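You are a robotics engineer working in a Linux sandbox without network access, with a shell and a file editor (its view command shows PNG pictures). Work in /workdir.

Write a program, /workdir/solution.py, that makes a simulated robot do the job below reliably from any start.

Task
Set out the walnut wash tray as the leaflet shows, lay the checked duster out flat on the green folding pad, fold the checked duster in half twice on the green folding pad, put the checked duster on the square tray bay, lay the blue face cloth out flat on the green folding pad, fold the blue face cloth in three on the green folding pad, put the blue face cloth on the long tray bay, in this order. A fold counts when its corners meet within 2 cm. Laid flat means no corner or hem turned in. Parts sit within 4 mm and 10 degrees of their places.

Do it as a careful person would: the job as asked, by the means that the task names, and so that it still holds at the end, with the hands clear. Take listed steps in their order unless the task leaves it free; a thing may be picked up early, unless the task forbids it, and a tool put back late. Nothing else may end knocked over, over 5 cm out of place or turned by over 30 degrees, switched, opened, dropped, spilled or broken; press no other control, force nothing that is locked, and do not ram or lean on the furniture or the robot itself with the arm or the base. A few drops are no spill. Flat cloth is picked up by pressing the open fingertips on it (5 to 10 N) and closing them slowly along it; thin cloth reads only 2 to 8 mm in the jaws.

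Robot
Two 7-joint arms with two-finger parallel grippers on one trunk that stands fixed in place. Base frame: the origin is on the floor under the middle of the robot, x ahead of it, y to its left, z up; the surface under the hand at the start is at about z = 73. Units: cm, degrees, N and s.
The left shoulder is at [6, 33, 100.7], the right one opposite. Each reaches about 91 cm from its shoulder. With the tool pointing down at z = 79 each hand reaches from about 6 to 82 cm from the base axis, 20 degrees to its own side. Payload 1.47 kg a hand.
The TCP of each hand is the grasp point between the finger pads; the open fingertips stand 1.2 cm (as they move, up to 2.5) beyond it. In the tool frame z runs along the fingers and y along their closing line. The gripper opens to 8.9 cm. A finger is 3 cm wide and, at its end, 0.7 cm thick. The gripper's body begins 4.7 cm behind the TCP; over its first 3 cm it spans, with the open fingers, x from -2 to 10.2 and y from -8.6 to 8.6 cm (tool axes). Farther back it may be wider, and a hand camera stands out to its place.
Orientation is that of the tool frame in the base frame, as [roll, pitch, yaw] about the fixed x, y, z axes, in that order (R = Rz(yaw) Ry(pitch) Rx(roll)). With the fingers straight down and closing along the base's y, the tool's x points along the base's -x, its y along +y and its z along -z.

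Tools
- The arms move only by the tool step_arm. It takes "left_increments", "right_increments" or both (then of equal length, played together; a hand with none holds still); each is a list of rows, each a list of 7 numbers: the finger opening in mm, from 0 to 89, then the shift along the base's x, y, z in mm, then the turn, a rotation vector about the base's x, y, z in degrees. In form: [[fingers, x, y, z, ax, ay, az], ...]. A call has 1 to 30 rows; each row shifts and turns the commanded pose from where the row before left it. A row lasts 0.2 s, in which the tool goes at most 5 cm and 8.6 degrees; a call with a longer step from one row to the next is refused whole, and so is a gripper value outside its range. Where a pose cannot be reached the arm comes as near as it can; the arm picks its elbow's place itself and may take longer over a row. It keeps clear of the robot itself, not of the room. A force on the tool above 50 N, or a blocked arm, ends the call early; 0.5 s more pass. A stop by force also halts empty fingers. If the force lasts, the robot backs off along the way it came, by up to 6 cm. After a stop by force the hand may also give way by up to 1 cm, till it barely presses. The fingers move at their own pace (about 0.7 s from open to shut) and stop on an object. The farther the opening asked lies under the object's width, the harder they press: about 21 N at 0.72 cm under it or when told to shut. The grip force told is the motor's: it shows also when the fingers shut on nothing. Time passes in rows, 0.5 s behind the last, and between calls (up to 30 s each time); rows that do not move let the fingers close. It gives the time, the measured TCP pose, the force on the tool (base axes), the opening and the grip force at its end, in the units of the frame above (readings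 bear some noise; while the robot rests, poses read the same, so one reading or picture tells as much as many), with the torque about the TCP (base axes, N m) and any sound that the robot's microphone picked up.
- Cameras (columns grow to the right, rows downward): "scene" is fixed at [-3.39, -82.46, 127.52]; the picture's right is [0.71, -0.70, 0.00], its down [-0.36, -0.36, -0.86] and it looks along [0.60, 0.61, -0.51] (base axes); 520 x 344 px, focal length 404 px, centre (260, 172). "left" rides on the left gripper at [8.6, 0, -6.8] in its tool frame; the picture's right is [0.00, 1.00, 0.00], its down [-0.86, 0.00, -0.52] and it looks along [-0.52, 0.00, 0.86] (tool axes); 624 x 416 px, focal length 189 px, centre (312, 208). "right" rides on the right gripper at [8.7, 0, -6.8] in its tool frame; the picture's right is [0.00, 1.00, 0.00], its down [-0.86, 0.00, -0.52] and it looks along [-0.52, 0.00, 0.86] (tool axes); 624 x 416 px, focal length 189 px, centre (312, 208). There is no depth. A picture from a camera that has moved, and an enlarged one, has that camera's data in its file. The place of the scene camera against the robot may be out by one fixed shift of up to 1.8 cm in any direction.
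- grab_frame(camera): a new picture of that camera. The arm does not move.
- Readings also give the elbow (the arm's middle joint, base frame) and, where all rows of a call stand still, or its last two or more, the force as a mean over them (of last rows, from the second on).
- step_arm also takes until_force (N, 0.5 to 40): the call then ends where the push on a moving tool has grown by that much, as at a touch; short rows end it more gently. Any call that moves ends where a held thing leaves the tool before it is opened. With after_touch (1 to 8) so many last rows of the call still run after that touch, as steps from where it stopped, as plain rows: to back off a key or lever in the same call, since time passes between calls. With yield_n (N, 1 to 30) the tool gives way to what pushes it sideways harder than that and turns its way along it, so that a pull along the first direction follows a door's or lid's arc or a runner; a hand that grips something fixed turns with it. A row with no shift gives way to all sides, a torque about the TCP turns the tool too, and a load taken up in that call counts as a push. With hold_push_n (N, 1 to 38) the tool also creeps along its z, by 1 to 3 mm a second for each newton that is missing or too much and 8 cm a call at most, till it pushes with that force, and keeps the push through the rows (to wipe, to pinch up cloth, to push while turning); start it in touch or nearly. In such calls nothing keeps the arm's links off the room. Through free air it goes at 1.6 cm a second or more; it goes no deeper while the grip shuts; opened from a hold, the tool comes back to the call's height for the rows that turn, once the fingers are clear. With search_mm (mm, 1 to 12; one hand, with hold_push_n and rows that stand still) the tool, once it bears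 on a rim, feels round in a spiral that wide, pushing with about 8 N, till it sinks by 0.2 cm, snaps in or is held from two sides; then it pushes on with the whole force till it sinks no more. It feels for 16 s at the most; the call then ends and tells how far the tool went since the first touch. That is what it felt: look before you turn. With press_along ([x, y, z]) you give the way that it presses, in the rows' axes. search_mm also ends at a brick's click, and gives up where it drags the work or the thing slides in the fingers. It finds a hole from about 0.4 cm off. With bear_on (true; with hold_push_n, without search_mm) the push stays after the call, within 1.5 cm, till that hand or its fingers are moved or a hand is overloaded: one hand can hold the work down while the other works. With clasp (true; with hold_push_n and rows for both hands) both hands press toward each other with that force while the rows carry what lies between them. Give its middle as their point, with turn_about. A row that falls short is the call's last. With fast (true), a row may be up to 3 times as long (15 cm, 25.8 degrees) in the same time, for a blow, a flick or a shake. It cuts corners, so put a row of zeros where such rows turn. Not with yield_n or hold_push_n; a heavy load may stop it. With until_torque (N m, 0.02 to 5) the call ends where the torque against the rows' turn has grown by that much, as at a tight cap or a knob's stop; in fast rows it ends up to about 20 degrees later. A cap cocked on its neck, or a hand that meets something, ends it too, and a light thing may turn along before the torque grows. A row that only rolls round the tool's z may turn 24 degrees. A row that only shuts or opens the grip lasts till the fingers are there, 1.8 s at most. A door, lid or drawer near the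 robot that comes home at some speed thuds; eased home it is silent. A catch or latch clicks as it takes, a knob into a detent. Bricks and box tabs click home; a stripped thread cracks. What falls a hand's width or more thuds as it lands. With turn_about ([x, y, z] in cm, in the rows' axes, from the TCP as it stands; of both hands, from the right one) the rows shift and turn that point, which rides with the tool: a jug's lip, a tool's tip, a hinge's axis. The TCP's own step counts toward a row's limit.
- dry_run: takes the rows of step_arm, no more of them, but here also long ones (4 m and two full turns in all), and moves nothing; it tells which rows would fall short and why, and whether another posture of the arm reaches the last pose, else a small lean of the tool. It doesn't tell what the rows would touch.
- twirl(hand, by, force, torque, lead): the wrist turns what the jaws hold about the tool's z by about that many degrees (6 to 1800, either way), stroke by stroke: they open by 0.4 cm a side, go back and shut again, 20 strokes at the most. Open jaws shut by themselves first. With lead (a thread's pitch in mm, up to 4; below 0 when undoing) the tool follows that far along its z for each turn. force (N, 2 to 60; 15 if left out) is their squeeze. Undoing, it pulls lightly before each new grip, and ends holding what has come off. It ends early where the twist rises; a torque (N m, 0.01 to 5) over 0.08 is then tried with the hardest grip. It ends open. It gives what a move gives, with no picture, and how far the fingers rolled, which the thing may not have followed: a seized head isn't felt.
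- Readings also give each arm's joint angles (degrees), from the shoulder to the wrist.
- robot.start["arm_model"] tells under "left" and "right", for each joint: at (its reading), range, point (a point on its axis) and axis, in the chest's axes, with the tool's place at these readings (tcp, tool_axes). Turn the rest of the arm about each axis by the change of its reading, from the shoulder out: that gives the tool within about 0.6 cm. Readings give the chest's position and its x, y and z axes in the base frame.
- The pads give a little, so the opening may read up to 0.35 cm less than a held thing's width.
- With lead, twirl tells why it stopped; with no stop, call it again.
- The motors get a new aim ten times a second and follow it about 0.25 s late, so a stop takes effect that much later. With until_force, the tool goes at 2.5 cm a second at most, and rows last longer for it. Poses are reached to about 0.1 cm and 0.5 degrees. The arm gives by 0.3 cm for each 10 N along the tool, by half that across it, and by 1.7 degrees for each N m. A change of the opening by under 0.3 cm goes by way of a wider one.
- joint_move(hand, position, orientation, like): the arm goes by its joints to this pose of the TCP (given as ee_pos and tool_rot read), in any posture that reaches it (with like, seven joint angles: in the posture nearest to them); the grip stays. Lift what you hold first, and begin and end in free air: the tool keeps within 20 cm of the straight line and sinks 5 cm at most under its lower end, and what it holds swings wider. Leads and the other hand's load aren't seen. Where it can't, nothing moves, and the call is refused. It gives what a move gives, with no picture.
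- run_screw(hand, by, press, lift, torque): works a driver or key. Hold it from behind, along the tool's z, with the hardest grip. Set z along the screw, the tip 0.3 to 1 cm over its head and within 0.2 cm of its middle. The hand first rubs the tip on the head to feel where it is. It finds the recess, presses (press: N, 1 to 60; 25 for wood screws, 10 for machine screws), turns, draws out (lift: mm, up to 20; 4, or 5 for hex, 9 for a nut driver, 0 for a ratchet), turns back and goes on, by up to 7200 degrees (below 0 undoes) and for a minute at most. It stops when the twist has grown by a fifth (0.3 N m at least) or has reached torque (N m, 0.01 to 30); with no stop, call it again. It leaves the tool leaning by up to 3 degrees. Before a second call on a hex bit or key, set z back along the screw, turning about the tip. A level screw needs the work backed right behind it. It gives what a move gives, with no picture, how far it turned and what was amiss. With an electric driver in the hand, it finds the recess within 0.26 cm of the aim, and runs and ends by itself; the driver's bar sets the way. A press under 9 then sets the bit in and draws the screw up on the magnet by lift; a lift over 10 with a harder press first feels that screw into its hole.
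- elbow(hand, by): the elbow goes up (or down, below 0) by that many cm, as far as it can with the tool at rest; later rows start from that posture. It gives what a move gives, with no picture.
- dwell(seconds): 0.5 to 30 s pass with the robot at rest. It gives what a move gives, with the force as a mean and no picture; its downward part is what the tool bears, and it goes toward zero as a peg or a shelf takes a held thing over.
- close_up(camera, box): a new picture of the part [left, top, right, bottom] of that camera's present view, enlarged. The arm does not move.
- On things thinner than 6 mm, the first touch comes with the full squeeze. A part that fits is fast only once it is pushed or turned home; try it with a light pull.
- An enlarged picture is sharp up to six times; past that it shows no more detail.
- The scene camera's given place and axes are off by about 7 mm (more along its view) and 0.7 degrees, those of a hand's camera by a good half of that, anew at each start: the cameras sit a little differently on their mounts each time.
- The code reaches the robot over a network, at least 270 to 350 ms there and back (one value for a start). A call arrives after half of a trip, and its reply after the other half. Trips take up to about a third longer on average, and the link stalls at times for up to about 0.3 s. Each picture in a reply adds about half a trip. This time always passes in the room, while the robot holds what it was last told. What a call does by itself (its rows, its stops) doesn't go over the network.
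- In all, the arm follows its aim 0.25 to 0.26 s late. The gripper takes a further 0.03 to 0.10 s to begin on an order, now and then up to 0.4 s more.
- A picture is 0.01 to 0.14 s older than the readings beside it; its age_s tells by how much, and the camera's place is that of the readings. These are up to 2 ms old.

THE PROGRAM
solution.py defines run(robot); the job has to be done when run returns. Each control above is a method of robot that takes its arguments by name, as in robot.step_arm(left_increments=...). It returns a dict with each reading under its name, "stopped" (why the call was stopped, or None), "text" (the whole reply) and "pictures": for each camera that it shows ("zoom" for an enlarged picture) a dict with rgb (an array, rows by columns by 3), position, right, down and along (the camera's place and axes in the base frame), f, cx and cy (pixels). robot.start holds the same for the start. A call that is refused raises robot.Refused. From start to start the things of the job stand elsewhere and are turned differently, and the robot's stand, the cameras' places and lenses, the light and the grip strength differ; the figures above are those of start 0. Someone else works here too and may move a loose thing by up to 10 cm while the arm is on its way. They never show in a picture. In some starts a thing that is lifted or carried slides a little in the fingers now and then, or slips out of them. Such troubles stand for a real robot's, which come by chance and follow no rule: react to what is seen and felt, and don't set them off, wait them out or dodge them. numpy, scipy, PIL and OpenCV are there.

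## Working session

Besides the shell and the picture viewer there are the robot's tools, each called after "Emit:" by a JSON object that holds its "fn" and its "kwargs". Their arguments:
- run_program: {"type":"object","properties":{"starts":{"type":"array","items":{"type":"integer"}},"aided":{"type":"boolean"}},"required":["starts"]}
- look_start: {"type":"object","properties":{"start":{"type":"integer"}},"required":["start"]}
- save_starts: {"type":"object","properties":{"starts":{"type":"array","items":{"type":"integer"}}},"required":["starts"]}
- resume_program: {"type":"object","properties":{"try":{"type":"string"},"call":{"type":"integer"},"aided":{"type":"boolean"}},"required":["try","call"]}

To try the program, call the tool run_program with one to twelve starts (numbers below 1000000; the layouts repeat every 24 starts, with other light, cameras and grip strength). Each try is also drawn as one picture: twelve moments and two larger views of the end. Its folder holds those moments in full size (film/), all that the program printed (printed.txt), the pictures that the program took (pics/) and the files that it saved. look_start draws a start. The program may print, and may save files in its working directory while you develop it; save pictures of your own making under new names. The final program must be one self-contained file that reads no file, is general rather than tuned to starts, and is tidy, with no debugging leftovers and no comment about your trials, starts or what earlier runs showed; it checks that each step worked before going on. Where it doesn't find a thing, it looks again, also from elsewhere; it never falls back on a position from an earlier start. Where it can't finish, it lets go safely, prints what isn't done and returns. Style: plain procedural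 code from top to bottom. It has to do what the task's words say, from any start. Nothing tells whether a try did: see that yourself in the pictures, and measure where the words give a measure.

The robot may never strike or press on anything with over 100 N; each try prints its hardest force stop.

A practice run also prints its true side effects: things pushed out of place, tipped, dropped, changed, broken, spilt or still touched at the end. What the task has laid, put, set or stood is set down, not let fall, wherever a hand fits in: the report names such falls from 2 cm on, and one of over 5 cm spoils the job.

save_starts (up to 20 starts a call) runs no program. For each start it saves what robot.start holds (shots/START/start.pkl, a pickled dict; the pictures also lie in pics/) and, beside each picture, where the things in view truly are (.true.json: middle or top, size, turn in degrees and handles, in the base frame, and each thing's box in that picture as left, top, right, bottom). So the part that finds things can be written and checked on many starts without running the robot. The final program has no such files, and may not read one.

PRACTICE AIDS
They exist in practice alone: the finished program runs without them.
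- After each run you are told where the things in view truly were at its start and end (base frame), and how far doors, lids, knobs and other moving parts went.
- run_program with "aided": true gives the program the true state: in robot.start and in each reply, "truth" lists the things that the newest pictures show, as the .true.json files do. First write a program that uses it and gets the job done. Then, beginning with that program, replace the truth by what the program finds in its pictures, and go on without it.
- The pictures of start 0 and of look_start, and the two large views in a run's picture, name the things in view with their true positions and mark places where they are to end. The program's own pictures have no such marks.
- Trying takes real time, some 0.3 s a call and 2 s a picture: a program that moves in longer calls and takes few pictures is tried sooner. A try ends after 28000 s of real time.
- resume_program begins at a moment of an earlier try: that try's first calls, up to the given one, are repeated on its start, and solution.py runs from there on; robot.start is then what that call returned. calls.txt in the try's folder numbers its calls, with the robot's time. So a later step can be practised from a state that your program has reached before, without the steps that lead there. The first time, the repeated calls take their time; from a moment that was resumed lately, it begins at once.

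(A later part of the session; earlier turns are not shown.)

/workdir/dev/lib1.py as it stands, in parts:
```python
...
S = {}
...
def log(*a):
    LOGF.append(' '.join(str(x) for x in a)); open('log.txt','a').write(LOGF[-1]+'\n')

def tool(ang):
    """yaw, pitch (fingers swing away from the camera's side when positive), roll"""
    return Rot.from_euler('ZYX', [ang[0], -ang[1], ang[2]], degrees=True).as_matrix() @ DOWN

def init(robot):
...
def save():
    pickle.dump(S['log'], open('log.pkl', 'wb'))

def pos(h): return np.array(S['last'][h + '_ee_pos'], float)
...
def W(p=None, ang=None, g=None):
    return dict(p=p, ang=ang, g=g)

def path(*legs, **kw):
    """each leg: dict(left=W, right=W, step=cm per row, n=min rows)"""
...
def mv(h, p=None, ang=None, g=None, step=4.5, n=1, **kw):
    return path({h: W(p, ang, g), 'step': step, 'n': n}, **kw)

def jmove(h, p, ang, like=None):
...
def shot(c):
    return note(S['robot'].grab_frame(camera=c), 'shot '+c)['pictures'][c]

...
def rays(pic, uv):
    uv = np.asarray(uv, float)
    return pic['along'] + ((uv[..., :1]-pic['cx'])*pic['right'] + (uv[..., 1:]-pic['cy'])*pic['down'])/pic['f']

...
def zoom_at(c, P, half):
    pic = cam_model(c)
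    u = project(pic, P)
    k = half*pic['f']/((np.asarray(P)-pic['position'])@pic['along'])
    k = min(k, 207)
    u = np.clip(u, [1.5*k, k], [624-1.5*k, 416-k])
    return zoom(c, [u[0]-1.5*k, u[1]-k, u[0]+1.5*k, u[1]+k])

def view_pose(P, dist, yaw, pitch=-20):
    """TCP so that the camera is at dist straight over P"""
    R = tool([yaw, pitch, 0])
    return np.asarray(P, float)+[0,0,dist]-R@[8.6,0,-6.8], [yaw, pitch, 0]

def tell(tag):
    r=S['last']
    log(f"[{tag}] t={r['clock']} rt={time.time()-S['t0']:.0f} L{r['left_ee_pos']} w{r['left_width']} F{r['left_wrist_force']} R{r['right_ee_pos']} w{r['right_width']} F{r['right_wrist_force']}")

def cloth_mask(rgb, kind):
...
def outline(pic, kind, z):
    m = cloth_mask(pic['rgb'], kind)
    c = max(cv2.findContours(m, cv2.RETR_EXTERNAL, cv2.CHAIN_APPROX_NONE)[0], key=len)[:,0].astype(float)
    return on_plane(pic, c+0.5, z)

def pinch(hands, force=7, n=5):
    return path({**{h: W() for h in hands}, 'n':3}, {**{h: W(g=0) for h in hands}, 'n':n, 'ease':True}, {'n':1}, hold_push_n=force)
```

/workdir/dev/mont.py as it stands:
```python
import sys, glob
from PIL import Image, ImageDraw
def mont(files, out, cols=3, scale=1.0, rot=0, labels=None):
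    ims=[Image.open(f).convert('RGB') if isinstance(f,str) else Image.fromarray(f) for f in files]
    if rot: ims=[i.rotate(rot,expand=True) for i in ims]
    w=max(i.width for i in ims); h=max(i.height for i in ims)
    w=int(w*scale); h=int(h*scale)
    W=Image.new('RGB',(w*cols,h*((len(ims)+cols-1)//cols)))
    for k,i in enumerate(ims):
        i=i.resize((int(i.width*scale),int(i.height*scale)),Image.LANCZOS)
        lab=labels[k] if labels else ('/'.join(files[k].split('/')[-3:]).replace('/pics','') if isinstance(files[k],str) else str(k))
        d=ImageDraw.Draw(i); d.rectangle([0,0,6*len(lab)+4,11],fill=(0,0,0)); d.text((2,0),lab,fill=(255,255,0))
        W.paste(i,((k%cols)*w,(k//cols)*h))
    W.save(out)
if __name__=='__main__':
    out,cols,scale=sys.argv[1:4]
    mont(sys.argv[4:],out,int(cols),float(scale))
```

View /workdir/dev/m.png

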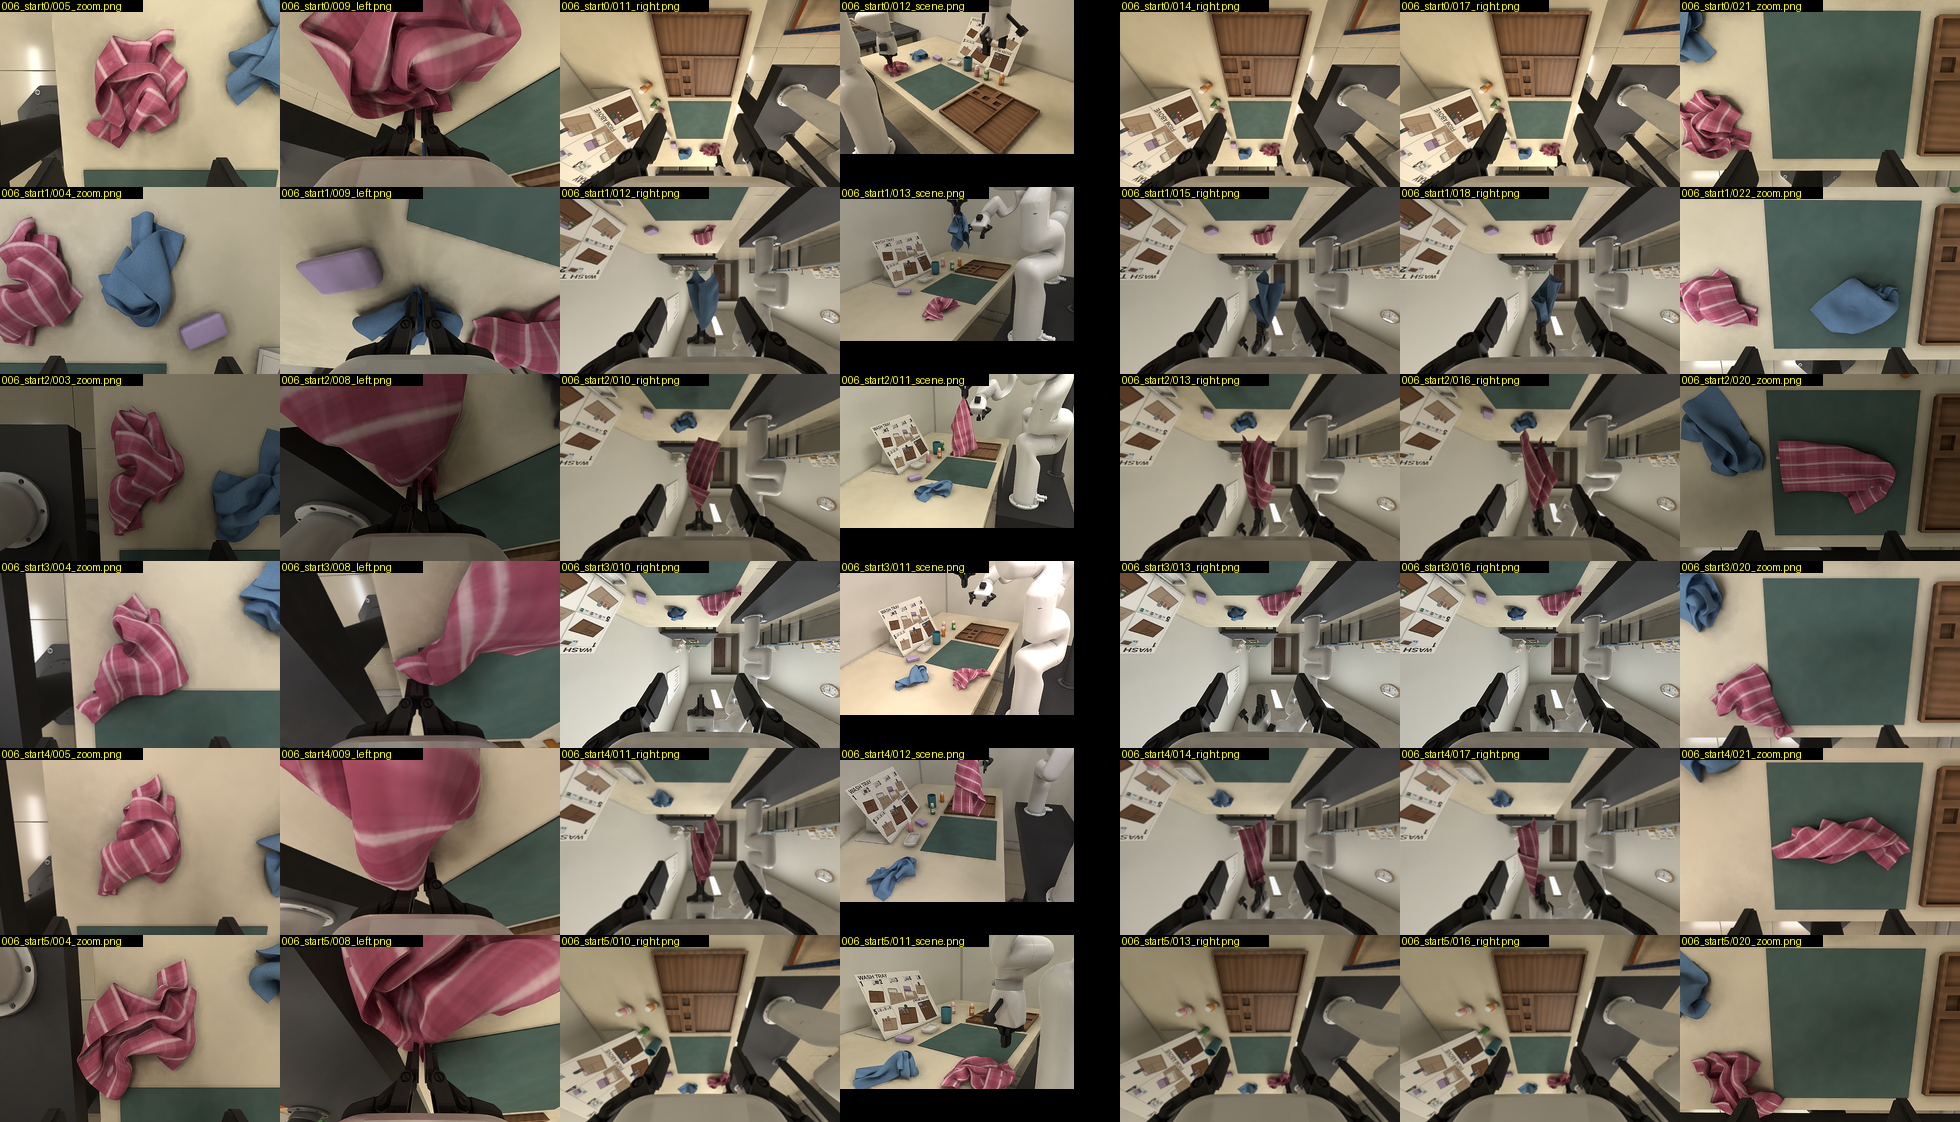

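```bash
cd /workdir; python3 dev/mont.py dev/m.png 3 1 runs/006_start{1,2,4}/pics/02[0-2]_zoom.png runs/006_start{1,2,4}/pics/00[345]_zoom.png runs/006_start{0,5}/pics/00[89]_left.png runs/006_start4/pics/012_scene.png
```

```text
(no output)
```

View /workdir/dev/m.png

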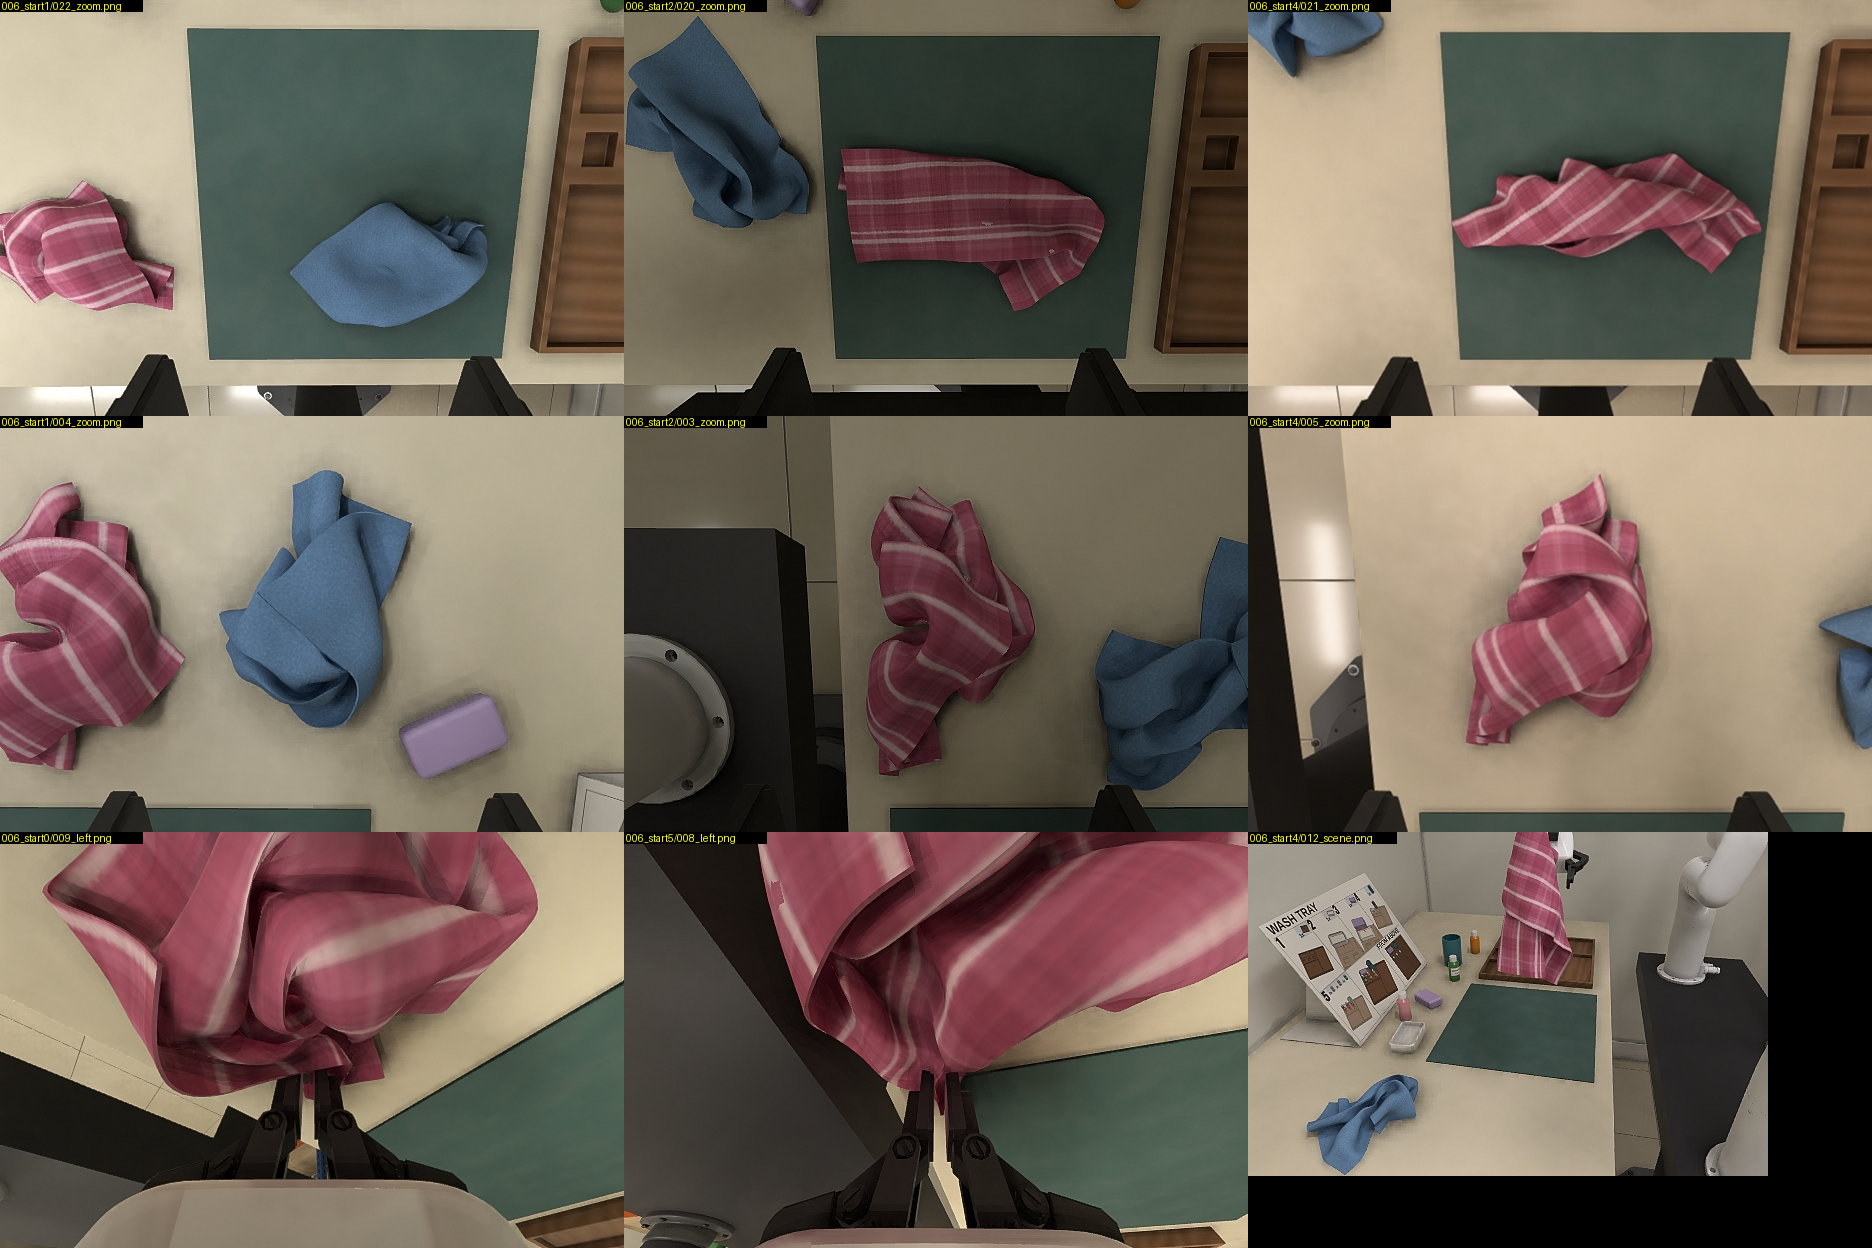

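```bash
cd /workdir; python3 - <<'E'
import pickle
m={}
for i in range(24):
    s=pickle.load(open(f'/workdir/shots/{i}/start.pkl','rb'))
    m[i]=s['left_ee_pos']+s['right_ee_pos']
open('dev/lib1.py','a').write(f"\nLAY={m}\ndef layout():\n    v=np.array(S['robot'].start['left_ee_pos']+S['robot'].start['right_ee_pos']); return min(LAY,key=lambda k:np.linalg.norm(v-LAY[k]))\n")
E
cat >> dev/lib1.py <<'E'

SIDE={'left':1,'right':-1}
OUT={'left':270,'right':90}
def other(h): return 'left' if h=='right' else 'right'

def triangulate(pics, uvs):
    A=np.zeros((3,3)); b=np.zeros(3)
    for p,u in zip(pics,uvs):
        d=rays(p,u); d=d/np.linalg.norm(d); M=np.eye(3)-np.outer(d,d); A+=M; b+=M@p['position']
    return np.linalg.solve(A,b)

def lowest_px(pic, kind):
    m=cloth_mask(pic['rgb'],kind)
    v,u=np.nonzero(m)
    if len(v)<50: return None
    uv=np.stack([u,v],1)+0.5
    d=rays(pic,uv); el=d[:,2]/np.abs(d[:,1])
    k=el<el.min()+1.5/pic['f']
    return uv[k].mean(0)

def find_tip(h, kind):
    """h looks at the cloth that hangs from the other hand"""
    s=SIDE[h]; top=pos(other(h))
    pic=shot(h); u=lowest_px(pic,kind)
    if u is None: return None
    d=rays(pic,u); guess=pic['position']+d*(top[1]-pic['position'][1])/d[1]
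    z=max(guess[2]+5.5,89)
    pics=[]
    for dx in (-7,7):
        mv(h,[top[0]+dx,top[1]+s*15,z],[OUT[h],70,0],89)
        pics.append(shot(h))
    tip=triangulate(pics,[lowest_px(p,kind) for p in pics])
    log('tip',tip.round(1),'guess',guess.round(1),'len',np.linalg.norm(tip-top).round(1))
    return tip

def take_tip(h, tip, depth=1.6):
    s=SIDE[h]; a=[OUT[h],70,0]; z=tool(a)[:,2]
    p=tip+[0,0,depth]-0.3*z
    path({h:W(p-8*z,a,80)},{h:W(p),'step':3},{h:W(g=0),'n':5})
    tell('took')

def swap(h, top_at):
    """h holds the tip; it goes up, the other hand comes down and lets go"""
    o=other(h); s=SIDE[o]; l=np.linalg.norm(pos(h)-pos(o))
    p0=pos(h); legs=[]
    for f,a in ((0.5,55),(1,110)):
        ph=p0+(top_at-p0)*f
        rel=0.85*l*np.array([0,s*math.sin(math.radians(a)),math.cos(math.radians(a))])
        legs.append({h:W(ph,[OUT[h],70-50*f,0]),o:W(ph+rel,[OUT[o],20+15*f,0]),'step':4})
    path(*legs)
    q=pos(o)
    path({o:W(g=70),'n':3},{o:W(q+[0,s*6,2])},{o:W([top_at[0],top_at[1]+s*20,98],[OUT[o],70,0],89)})
    tell('swapped')

def first_grab(kind, c, P):
    p,a=view_pose(c,28,270)
    jmove('left',p,a)
    pic=zoom_at('left',c,14)
    o=outline(pic,kind,74); m=o.mean(0)
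    sc=np.linalg.norm(o-m,axis=1)-100*(o[:,0]<P[0]-17)
    tip=o[np.argmax(sc)]
    near=o[np.linalg.norm(o-tip,axis=1)<6].mean(0); d=(near-tip)[:2]; d/=np.linalg.norm(d)
    g=tip[:2]+4*d
    yaw=(math.degrees(math.atan2(d[1],d[0]))-135)%180+135
    path({'left':W([*g,83],yaw,60)},{'left':W([*g,75.8])})
    pinch(['left']); tell('pinch')
    return g
E
cat > dev/t4.py <<'E'
def run(robot):
    init(robot)
    kind = 'duster' if layout()%2==0 else 'blue'
    name = 'checked duster' if kind=='duster' else 'blue face cloth'
    P=np.array(S['truth']['green folding pad']['top'])
    c=np.array(S['truth'][name]['centre'])
    T=np.array([P[0]-3,P[1],126.])
    jmove('right',[T[0],T[1]-22,102],[90,70,0]); tell('jr')
    g=first_grab(kind,c,P)
    path({'left':W([*g,100])},{'left':W(T,[270,20,0])}); tell('up')
    h='right'
    try:
        for k in range(4):
            tip=find_tip(h,kind)
            l=np.linalg.norm(tip-pos(other(h)))
            if k>=1 and l>(35 if kind=='duster' else 32): break
            take_tip(h,tip)
            swap(h,T)
            h=other(h)
        o=other(h); s=SIDE[h]
        log('views from call',len(S['log']))
        mv(h,[T[0],T[1]+s*20,105],[OUT[h],70,0])
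        for y in range(6):
            mv(o,None,[OUT[o]-SIDE[o]*30*y,0,0]); zoom_at(h,T-[0,0,20],22)
        mv(o,None,[OUT[o],20,0])
        tip=find_tip(h,kind); take_tip(h,tip)
        l=np.linalg.norm(pos(h)-pos(o))
        M=np.array([P[0]+10,P[1],105]); 
        path({h:W(M+[0,s*l*0.33,-l*0.3],[OUT[h],50,0]),o:W(M+[0,-s*l*0.33,l*0.3],[OUT[o],30,0])},{h:W(M+[0,s*l/2,0],[OUT[h],30,0]),o:W(M-[0,s*l/2,0])}); tell('diag')
        shot('scene'); shot(h)
        path({h:W(pos(h)+[0,0,-9]),o:W(pos(o)+[0,0,-9])},{h:W(pos(h)+[-22,0,-27]),o:W(pos(o)+[-22,0,-27]),'step':3})
        path({h:W(g=40),o:W(g=40),'n':3},{h:W(pos(h)+[0,s*5,10]),o:W(pos(o)+[0,-s*5,10])},{'left':W(*view_pose(P+[0,0,0],38,180),89),'right':W(P+[0,-38,25])})
        zoom_at('left',P,22); tell('end')
    except Exception as e:
        import traceback; log(traceback.format_exc())
    save()
E
cat dev/lib1.py dev/t4.py > solution.py
```

```text
(no output)
```

Emit:
{"fn": "run_program", "kwargs": {"starts": [0,1,2,3,4,5,6,7], "aided": true}}

```text
start 0: the program ran to its end; ended at 114 s after 64 calls; force stops 0; side effects: none; picture: runs/007_start0/film.png
truly, at the start (base frame, cm): white soap dish middle [74.2, -0.9, 74.2], turned -75.0 degrees; lilac guest soap middle [70.5, 12.4, 74.2], turned 88.0 degrees; teal tooth mug middle [73.8, -13.5, 77.2], turned -121.0 degrees; green shampoo bottle middle [72.5, -29.0, 76.6], turned -93.0 degrees; orange shower gel bottle middle [74.1, -38.0, 76.6], turned 12.0 degrees; pink lotion bottle middle [71.8, -22.5, 76.6], turned 65.0 degrees; checked duster middle [43.1, 19.0, 74.8]; green folding pad top [50.5, -11.5, 73.3], turned 90.0 degrees; square tray bay top [44.3, -41.2, 73.6], turned 90.0 degrees; blue face cloth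 middle [63.1, 24.0, 75.3]; long tray bay top [50.5, -56.6, 73.6], turned 90.0 degrees; walnut wash tray middle [50.5, -47.5, 73.9], turned -90.0 degrees
truly, at the end (base frame, cm): white soap dish middle [74.2, -0.9, 74.2], turned -75.0 degrees; lilac guest soap middle [70.5, 12.4, 74.2], turned 88.0 degrees; teal tooth mug middle [73.8, -13.5, 77.2], turned -121.0 degrees; green shampoo bottle middle [72.5, -29.0, 76.6], turned -93.0 degrees; orange shower gel bottle middle [74.1, -38.0, 76.6], turned 12.0 degrees; pink lotion bottle middle [71.8, -22.5, 76.6], turned 65.0 degrees; checked duster middle [41.3, -11.8, 74.1]; green folding pad top [50.5, -11.5, 73.3], turned 90.0 degrees; square tray bay top [44.3, -41.2, 73.6], turned 90.0 degrees; blue face cloth middle [63.1, 24.0, 75.3]; long tray bay top [50.5, -56.6, 73.6], turned 90.0 degrees; walnut wash tray middle [50.5, -47.5, 73.9], turned -90.0 degrees

start 1: the program ran to its end; ended at 119 s after 64 calls; force stops 0; side effects: none; picture: runs/007_start1/film.png
truly, at the start (base frame, cm): white soap dish middle [74.7, 0.9, 74.2], turned -101.0 degrees; lilac guest soap middle [73.0, 21.9, 74.2], turned 25.0 degrees; teal tooth mug middle [76.5, -12.9, 77.2], turned -168.0 degrees; green shampoo bottle middle [70.5, -25.4, 76.6], turned -102.0 degrees; orange shower gel bottle middle [70.1, -36.2, 76.6], turned 90.0 degrees; pink lotion bottle middle [80.8, -29.3, 76.6], turned 148.0 degrees; checked duster middle [46.2, 28.5, 75.0]; green folding pad top [50.5, -1.5, 73.3], turned 90.0 degrees; square tray bay top [44.3, -31.2, 73.6], turned 90.0 degrees; blue face cloth middle [62.8, 29.7, 75.2]; long tray bay top [50.5, -46.6, 73.6], turned 90.0 degrees; walnut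 wash tray middle [50.5, -37.5, 73.9], turned -90.0 degrees
truly, at the end (base frame, cm): white soap dish middle [74.7, 0.9, 74.2], turned -101.0 degrees; lilac guest soap middle [73.0, 21.9, 74.2], turned 25.0 degrees; teal tooth mug middle [76.5, -12.9, 77.2], turned -168.0 degrees; green shampoo bottle middle [70.5, -25.4, 76.6], turned -102.0 degrees; orange shower gel bottle middle [70.1, -36.2, 76.6], turned 90.0 degrees; pink lotion bottle middle [80.8, -29.3, 76.6], turned 148.0 degrees; checked duster middle [46.2, 28.5, 75.0]; green folding pad top [50.5, -1.5, 73.3], turned 90.0 degrees; square tray bay top [44.3, -31.2, 73.6], turned 90.0 degrees; blue face cloth middle [39.1, -1.4, 74.4]; long tray bay top [50.5, -46.6, 73.6], turned 90.0 degrees; walnut wash tray middle [50.5, -37.5, 73.9], turned -90.0 degrees

start 2: the program ran to its end; ended at 131 s after 64 calls; force stops 0; side effects: none; picture: runs/007_start2/film.png
truly, at the start (base frame, cm): white soap dish middle [68.3, 12.1, 74.2], turned -98.0 degrees; lilac guest soap middle [62.5, 27.7, 74.2], turned 56.0 degrees; teal tooth mug middle [66.5, -12.3, 77.2], turned -39.0 degrees; green shampoo bottle middle [65.5, -20.2, 76.6], turned -61.0 degrees; orange shower gel bottle middle [61.4, -5.0, 76.6], turned 177.0 degrees; pink lotion bottle middle [65.6, 3.7, 76.6], turned 81.0 degrees; checked duster middle [27.2, 39.6, 75.0]; green folding pad top [40.5, 8.5, 73.3], turned 90.0 degrees; square tray bay top [34.3, -21.2, 73.6], turned 90.0 degrees; blue face cloth middle [45.9, 36.1, 74.8]; long tray bay top [40.5, -36.6, 73.6], turned 90.0 degrees; walnut wash tray middle [40.5, -27.5, 73.9], turned -90.0 degrees
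truly, at the end (base frame, cm): white soap dish middle [68.3, 12.1, 74.2], turned -98.0 degrees; lilac guest soap middle [62.5, 27.7, 74.2], turned 56.0 degrees; teal tooth mug middle [66.5, -12.3, 77.2], turned -39.0 degrees; green shampoo bottle middle [65.5, -20.2, 76.6], turned -61.0 degrees; orange shower gel bottle middle [61.4, -5.0, 76.6], turned 177.0 degrees; pink lotion bottle middle [65.6, 3.7, 76.6], turned 81.0 degrees; checked duster middle [31.7, 8.9, 74.1]; green folding pad top [40.5, 8.5, 73.3], turned 90.0 degrees; square tray bay top [34.3, -21.2, 73.6], turned 90.0 degrees; blue face cloth middle [45.9, 36.1, 74.8]; long tray bay top [40.5, -36.6, 73.6], turned 90.0 degrees; walnut wash tray middle [40.5, -27.5, 73.9], turned -90.0 degrees

start 3: the program ran to its end; ended at 127 s after 64 calls; force stops 0; side effects: none; picture: runs/007_start3/film.png
truly, at the start (base frame, cm): white soap dish middle [71.1, -2.7, 74.2], turned -87.0 degrees; lilac guest soap middle [70.3, 11.3, 74.2], turned 56.0 degrees; teal tooth mug middle [68.9, -14.0, 77.2], turned -161.0 degrees; green shampoo bottle middle [69.6, -42.3, 76.6], turned -92.0 degrees; orange shower gel bottle middle [70.7, -26.9, 76.6], turned 104.0 degrees; pink lotion bottle middle [75.4, -37.0, 76.6], turned -172.0 degrees; checked duster middle [35.9, 15.7, 75.4]; green folding pad top [45.5, -6.5, 73.3], turned 90.0 degrees; square tray bay top [39.3, -36.2, 73.6], turned 90.0 degrees; blue face cloth middle [58.1, 25.9, 75.0]; long tray bay top [45.5, -51.6, 73.6], turned 90.0 degrees; walnut wash tray middle [45.5, -42.5, 73.9], turned -90.0 degrees
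truly, at the end (base frame, cm): white soap dish middle [71.1, -2.7, 74.2], turned -87.0 degrees; lilac guest soap middle [70.3, 11.3, 74.2], turned 56.0 degrees; teal tooth mug middle [68.9, -14.0, 77.2], turned -161.0 degrees; green shampoo bottle middle [69.6, -42.3, 76.6], turned -92.0 degrees; orange shower gel bottle middle [70.7, -26.9, 76.6], turned 104.0 degrees; pink lotion bottle middle [75.4, -37.0, 76.6], turned -172.0 degrees; checked duster middle [35.8, 15.7, 75.4]; green folding pad top [45.5, -6.5, 73.3], turned 90.0 degrees; square tray bay top [39.3, -36.2, 73.6], turned 90.0 degrees; blue face cloth middle [34.9, -5.5, 74.2]; long tray bay top [45.5, -51.6, 73.6], turned 90.0 degrees; walnut wash tray middle [45.5, -42.5, 73.9], turned -90.0 degrees

start 4: the program ran to its end; ended at 134 s after 64 calls; force stops 0; side effects: none; picture: runs/007_start4/film.png
truly, at the start (base frame, cm): white soap dish middle [68.6, 9.7, 74.2], turned 95.0 degrees; lilac guest soap middle [70.3, -6.7, 74.2], turned 148.0 degrees; teal tooth mug middle [71.3, -29.8, 77.2], turned 175.0 degrees; green shampoo bottle middle [67.8, -20.2, 76.6], turned -129.0 degrees; orange shower gel bottle middle [67.0, -39.1, 76.6], turned -18.0 degrees; pink lotion bottle middle [73.1, 1.2, 76.6], turned 86.0 degrees; checked duster middle [40.0, 30.1, 75.2]; green folding pad top [45.5, -1.5, 73.3], turned 90.0 degrees; square tray bay top [39.3, -31.2, 73.6], turned 90.0 degrees; blue face cloth middle [65.7, 31.2, 74.9]; long tray bay top [45.5, -46.6, 73.6], turned 90.0 degrees; walnut wash tray middle [45.5, -37.5, 73.9], turned -90.0 degrees
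truly, at the end (base frame, cm): white soap dish middle [68.6, 9.7, 74.2], turned 95.0 degrees; lilac guest soap middle [70.3, -6.7, 74.2], turned 148.0 degrees; teal tooth mug middle [71.3, -29.8, 77.2], turned 175.0 degrees; green shampoo bottle middle [67.8, -20.2, 76.6], turned -129.0 degrees; orange shower gel bottle middle [67.0, -39.1, 76.6], turned -18.0 degrees; pink lotion bottle middle [73.1, 1.2, 76.6], turned 86.0 degrees; checked duster middle [34.9, -4.4, 74.5]; green folding pad top [45.5, -1.5, 73.3], turned 90.0 degrees; square tray bay top [39.3, -31.2, 73.6], turned 90.0 degrees; blue face cloth middle [65.7, 31.2, 74.9]; long tray bay top [45.5, -46.6, 73.6], turned 90.0 degrees; walnut wash tray middle [45.5, -37.5, 73.9], turned -90.0 degrees

start 5: the program ran to its end; ended at 133 s after 64 calls; force stops 0; side effects: none; picture: runs/007_start5/film.png
truly, at the start (base frame, cm): white soap dish middle [63.7, -1.0, 74.2], turned -78.0 degrees; lilac guest soap middle [64.8, 14.9, 74.2], turned -172.0 degrees; teal tooth mug middle [64.5, -15.6, 77.2], turned -166.0 degrees; green shampoo bottle middle [67.9, -23.6, 76.6], turned 143.0 degrees; orange shower gel bottle middle [59.9, -36.1, 76.6], turned -115.0 degrees; pink lotion bottle middle [71.8, -34.2, 76.6], turned -104.0 degrees; checked duster middle [27.2, 24.7, 74.5]; green folding pad top [40.5, -1.5, 73.3], turned 90.0 degrees; square tray bay top [34.3, -31.2, 73.6], turned 90.0 degrees; blue face cloth middle [50.0, 35.5, 74.9]; long tray bay top [40.5, -46.6, 73.6], turned 90.0 degrees; walnut wash tray middle [40.5, -37.5, 73.9], turned -90.0 degrees; wash tray leaflet middle [82.1, -2.0, 86.3], turned -88.0 degrees
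truly, at the end (base frame, cm): white soap dish middle [63.7, -1.0, 74.2], turned -78.0 degrees; lilac guest soap middle [64.8, 14.9, 74.2], turned -172.0 degrees; teal tooth mug middle [64.5, -15.6, 77.2], turned -166.0 degrees; green shampoo bottle middle [67.9, -23.6, 76.6], turned 143.0 degrees; orange shower gel bottle middle [59.9, -36.1, 76.6], turned -115.0 degrees; pink lotion bottle middle [71.8, -34.2, 76.6], turned -104.0 degrees; checked duster middle [27.2, 24.7, 74.5]; green folding pad top [40.5, -1.5, 73.3], turned 90.0 degrees; square tray bay top [34.3, -31.2, 73.6], turned 90.0 degrees; blue face cloth middle [29.5, -2.4, 74.1]; long tray bay top [40.5, -46.6, 73.6], turned 90.0 degrees; walnut wash tray middle [40.5, -37.5, 73.9], turned -90.0 degrees

start 6: the program ran to its end; ended at 136 s after 64 calls; force stops 0; side effects: none; picture: runs/007_start6/film.png
truly, at the start (base frame, cm): white soap dish middle [64.3, -10.0, 74.2], turned 43.0 degrees; lilac guest soap middle [64.3, 14.9, 74.2], turned 59.0 degrees; teal tooth mug middle [70.3, -34.8, 77.2], turned 148.0 degrees; green shampoo bottle middle [59.6, -46.0, 76.6], turned 169.0 degrees; orange shower gel bottle middle [62.0, -34.5, 76.6], turned -148.0 degrees; pink lotion bottle middle [63.5, -25.3, 76.6], turned -48.0 degrees; checked duster middle [28.4, 24.2, 75.0]; green folding pad top [40.5, -6.5, 73.3], turned 90.0 degrees; square tray bay top [34.3, -36.2, 73.6], turned 90.0 degrees; blue face cloth middle [51.2, 27.5, 75.4]; long tray bay top [40.5, -51.6, 73.6], turned 90.0 degrees; walnut wash tray middle [40.5, -42.5, 73.9], turned -90.0 degrees
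truly, at the end (base frame, cm): white soap dish middle [64.3, -10.0, 74.2], turned 43.0 degrees; lilac guest soap middle [64.3, 14.9, 74.2], turned 59.0 degrees; teal tooth mug middle [70.3, -34.8, 77.2], turned 148.0 degrees; green shampoo bottle middle [59.6, -46.0, 76.6], turned 169.0 degrees; orange shower gel bottle middle [62.0, -34.5, 76.6], turned -148.0 degrees; pink lotion bottle middle [63.5, -25.3, 76.6], turned -48.0 degrees; checked duster middle [29.3, -8.0, 74.4]; green folding pad top [40.5, -6.5, 73.3], turned 90.0 degrees; square tray bay top [34.3, -36.2, 73.6], turned 90.0 degrees; blue face cloth middle [51.2, 27.5, 75.4]; long tray bay top [40.5, -51.6, 73.6], turned 90.0 degrees; walnut wash tray middle [40.5, -42.5, 73.9], turned -90.0 degrees

start 7: the program ran to its end; ended at 108 s after 57 calls; force stops 0; side effects: none; picture: runs/007_start7/film.png
truly, at the start (base frame, cm): white soap dish middle [70.5, 9.1, 74.2], turned 20.0 degrees; lilac guest soap middle [72.4, 22.7, 74.2], turned -38.0 degrees; teal tooth mug middle [72.5, -7.2, 77.2], turned -80.0 degrees; green shampoo bottle middle [67.2, -22.6, 76.6], turned -173.0 degrees; orange shower gel bottle middle [70.0, -39.1, 76.6], turned -28.0 degrees; pink lotion bottle middle [66.6, -16.7, 76.6], turned 102.0 degrees; checked duster middle [37.4, 34.1, 74.8]; green folding pad top [45.5, 3.5, 73.3], turned 90.0 degrees; square tray bay top [39.3, -26.2, 73.6], turned 90.0 degrees; blue face cloth middle [57.0, 33.1, 75.1]; long tray bay top [45.5, -41.6, 73.6], turned 90.0 degrees; walnut wash tray middle [45.5, -32.5, 73.9], turned -90.0 degrees
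truly, at the end (base frame, cm): white soap dish middle [70.5, 9.1, 74.2], turned 20.0 degrees; lilac guest soap middle [72.4, 22.7, 74.2], turned -38.0 degrees; teal tooth mug middle [72.5, -7.2, 77.2], turned -80.0 degrees; green shampoo bottle middle [67.2, -22.6, 76.6], turned -173.0 degrees; orange shower gel bottle middle [70.0, -39.1, 76.6], turned -28.0 degrees; pink lotion bottle middle [66.6, -16.7, 76.6], turned 102.0 degrees; checked duster middle [37.4, 34.1, 74.8]; green folding pad top [45.5, 3.5, 73.3], turned 90.0 degrees; square tray bay top [39.3, -26.2, 73.6], turned 90.0 degrees; blue face cloth middle [36.0, -5.4, 74.7]; long tray bay top [45.5, -41.6, 73.6], turned 90.0 degrees; walnut wash tray middle [45.5, -32.5, 73.9], turned -90.0 degrees; wash tray leaflet middle [87.9, 0.0, 86.3], turned -90.0 degrees
```

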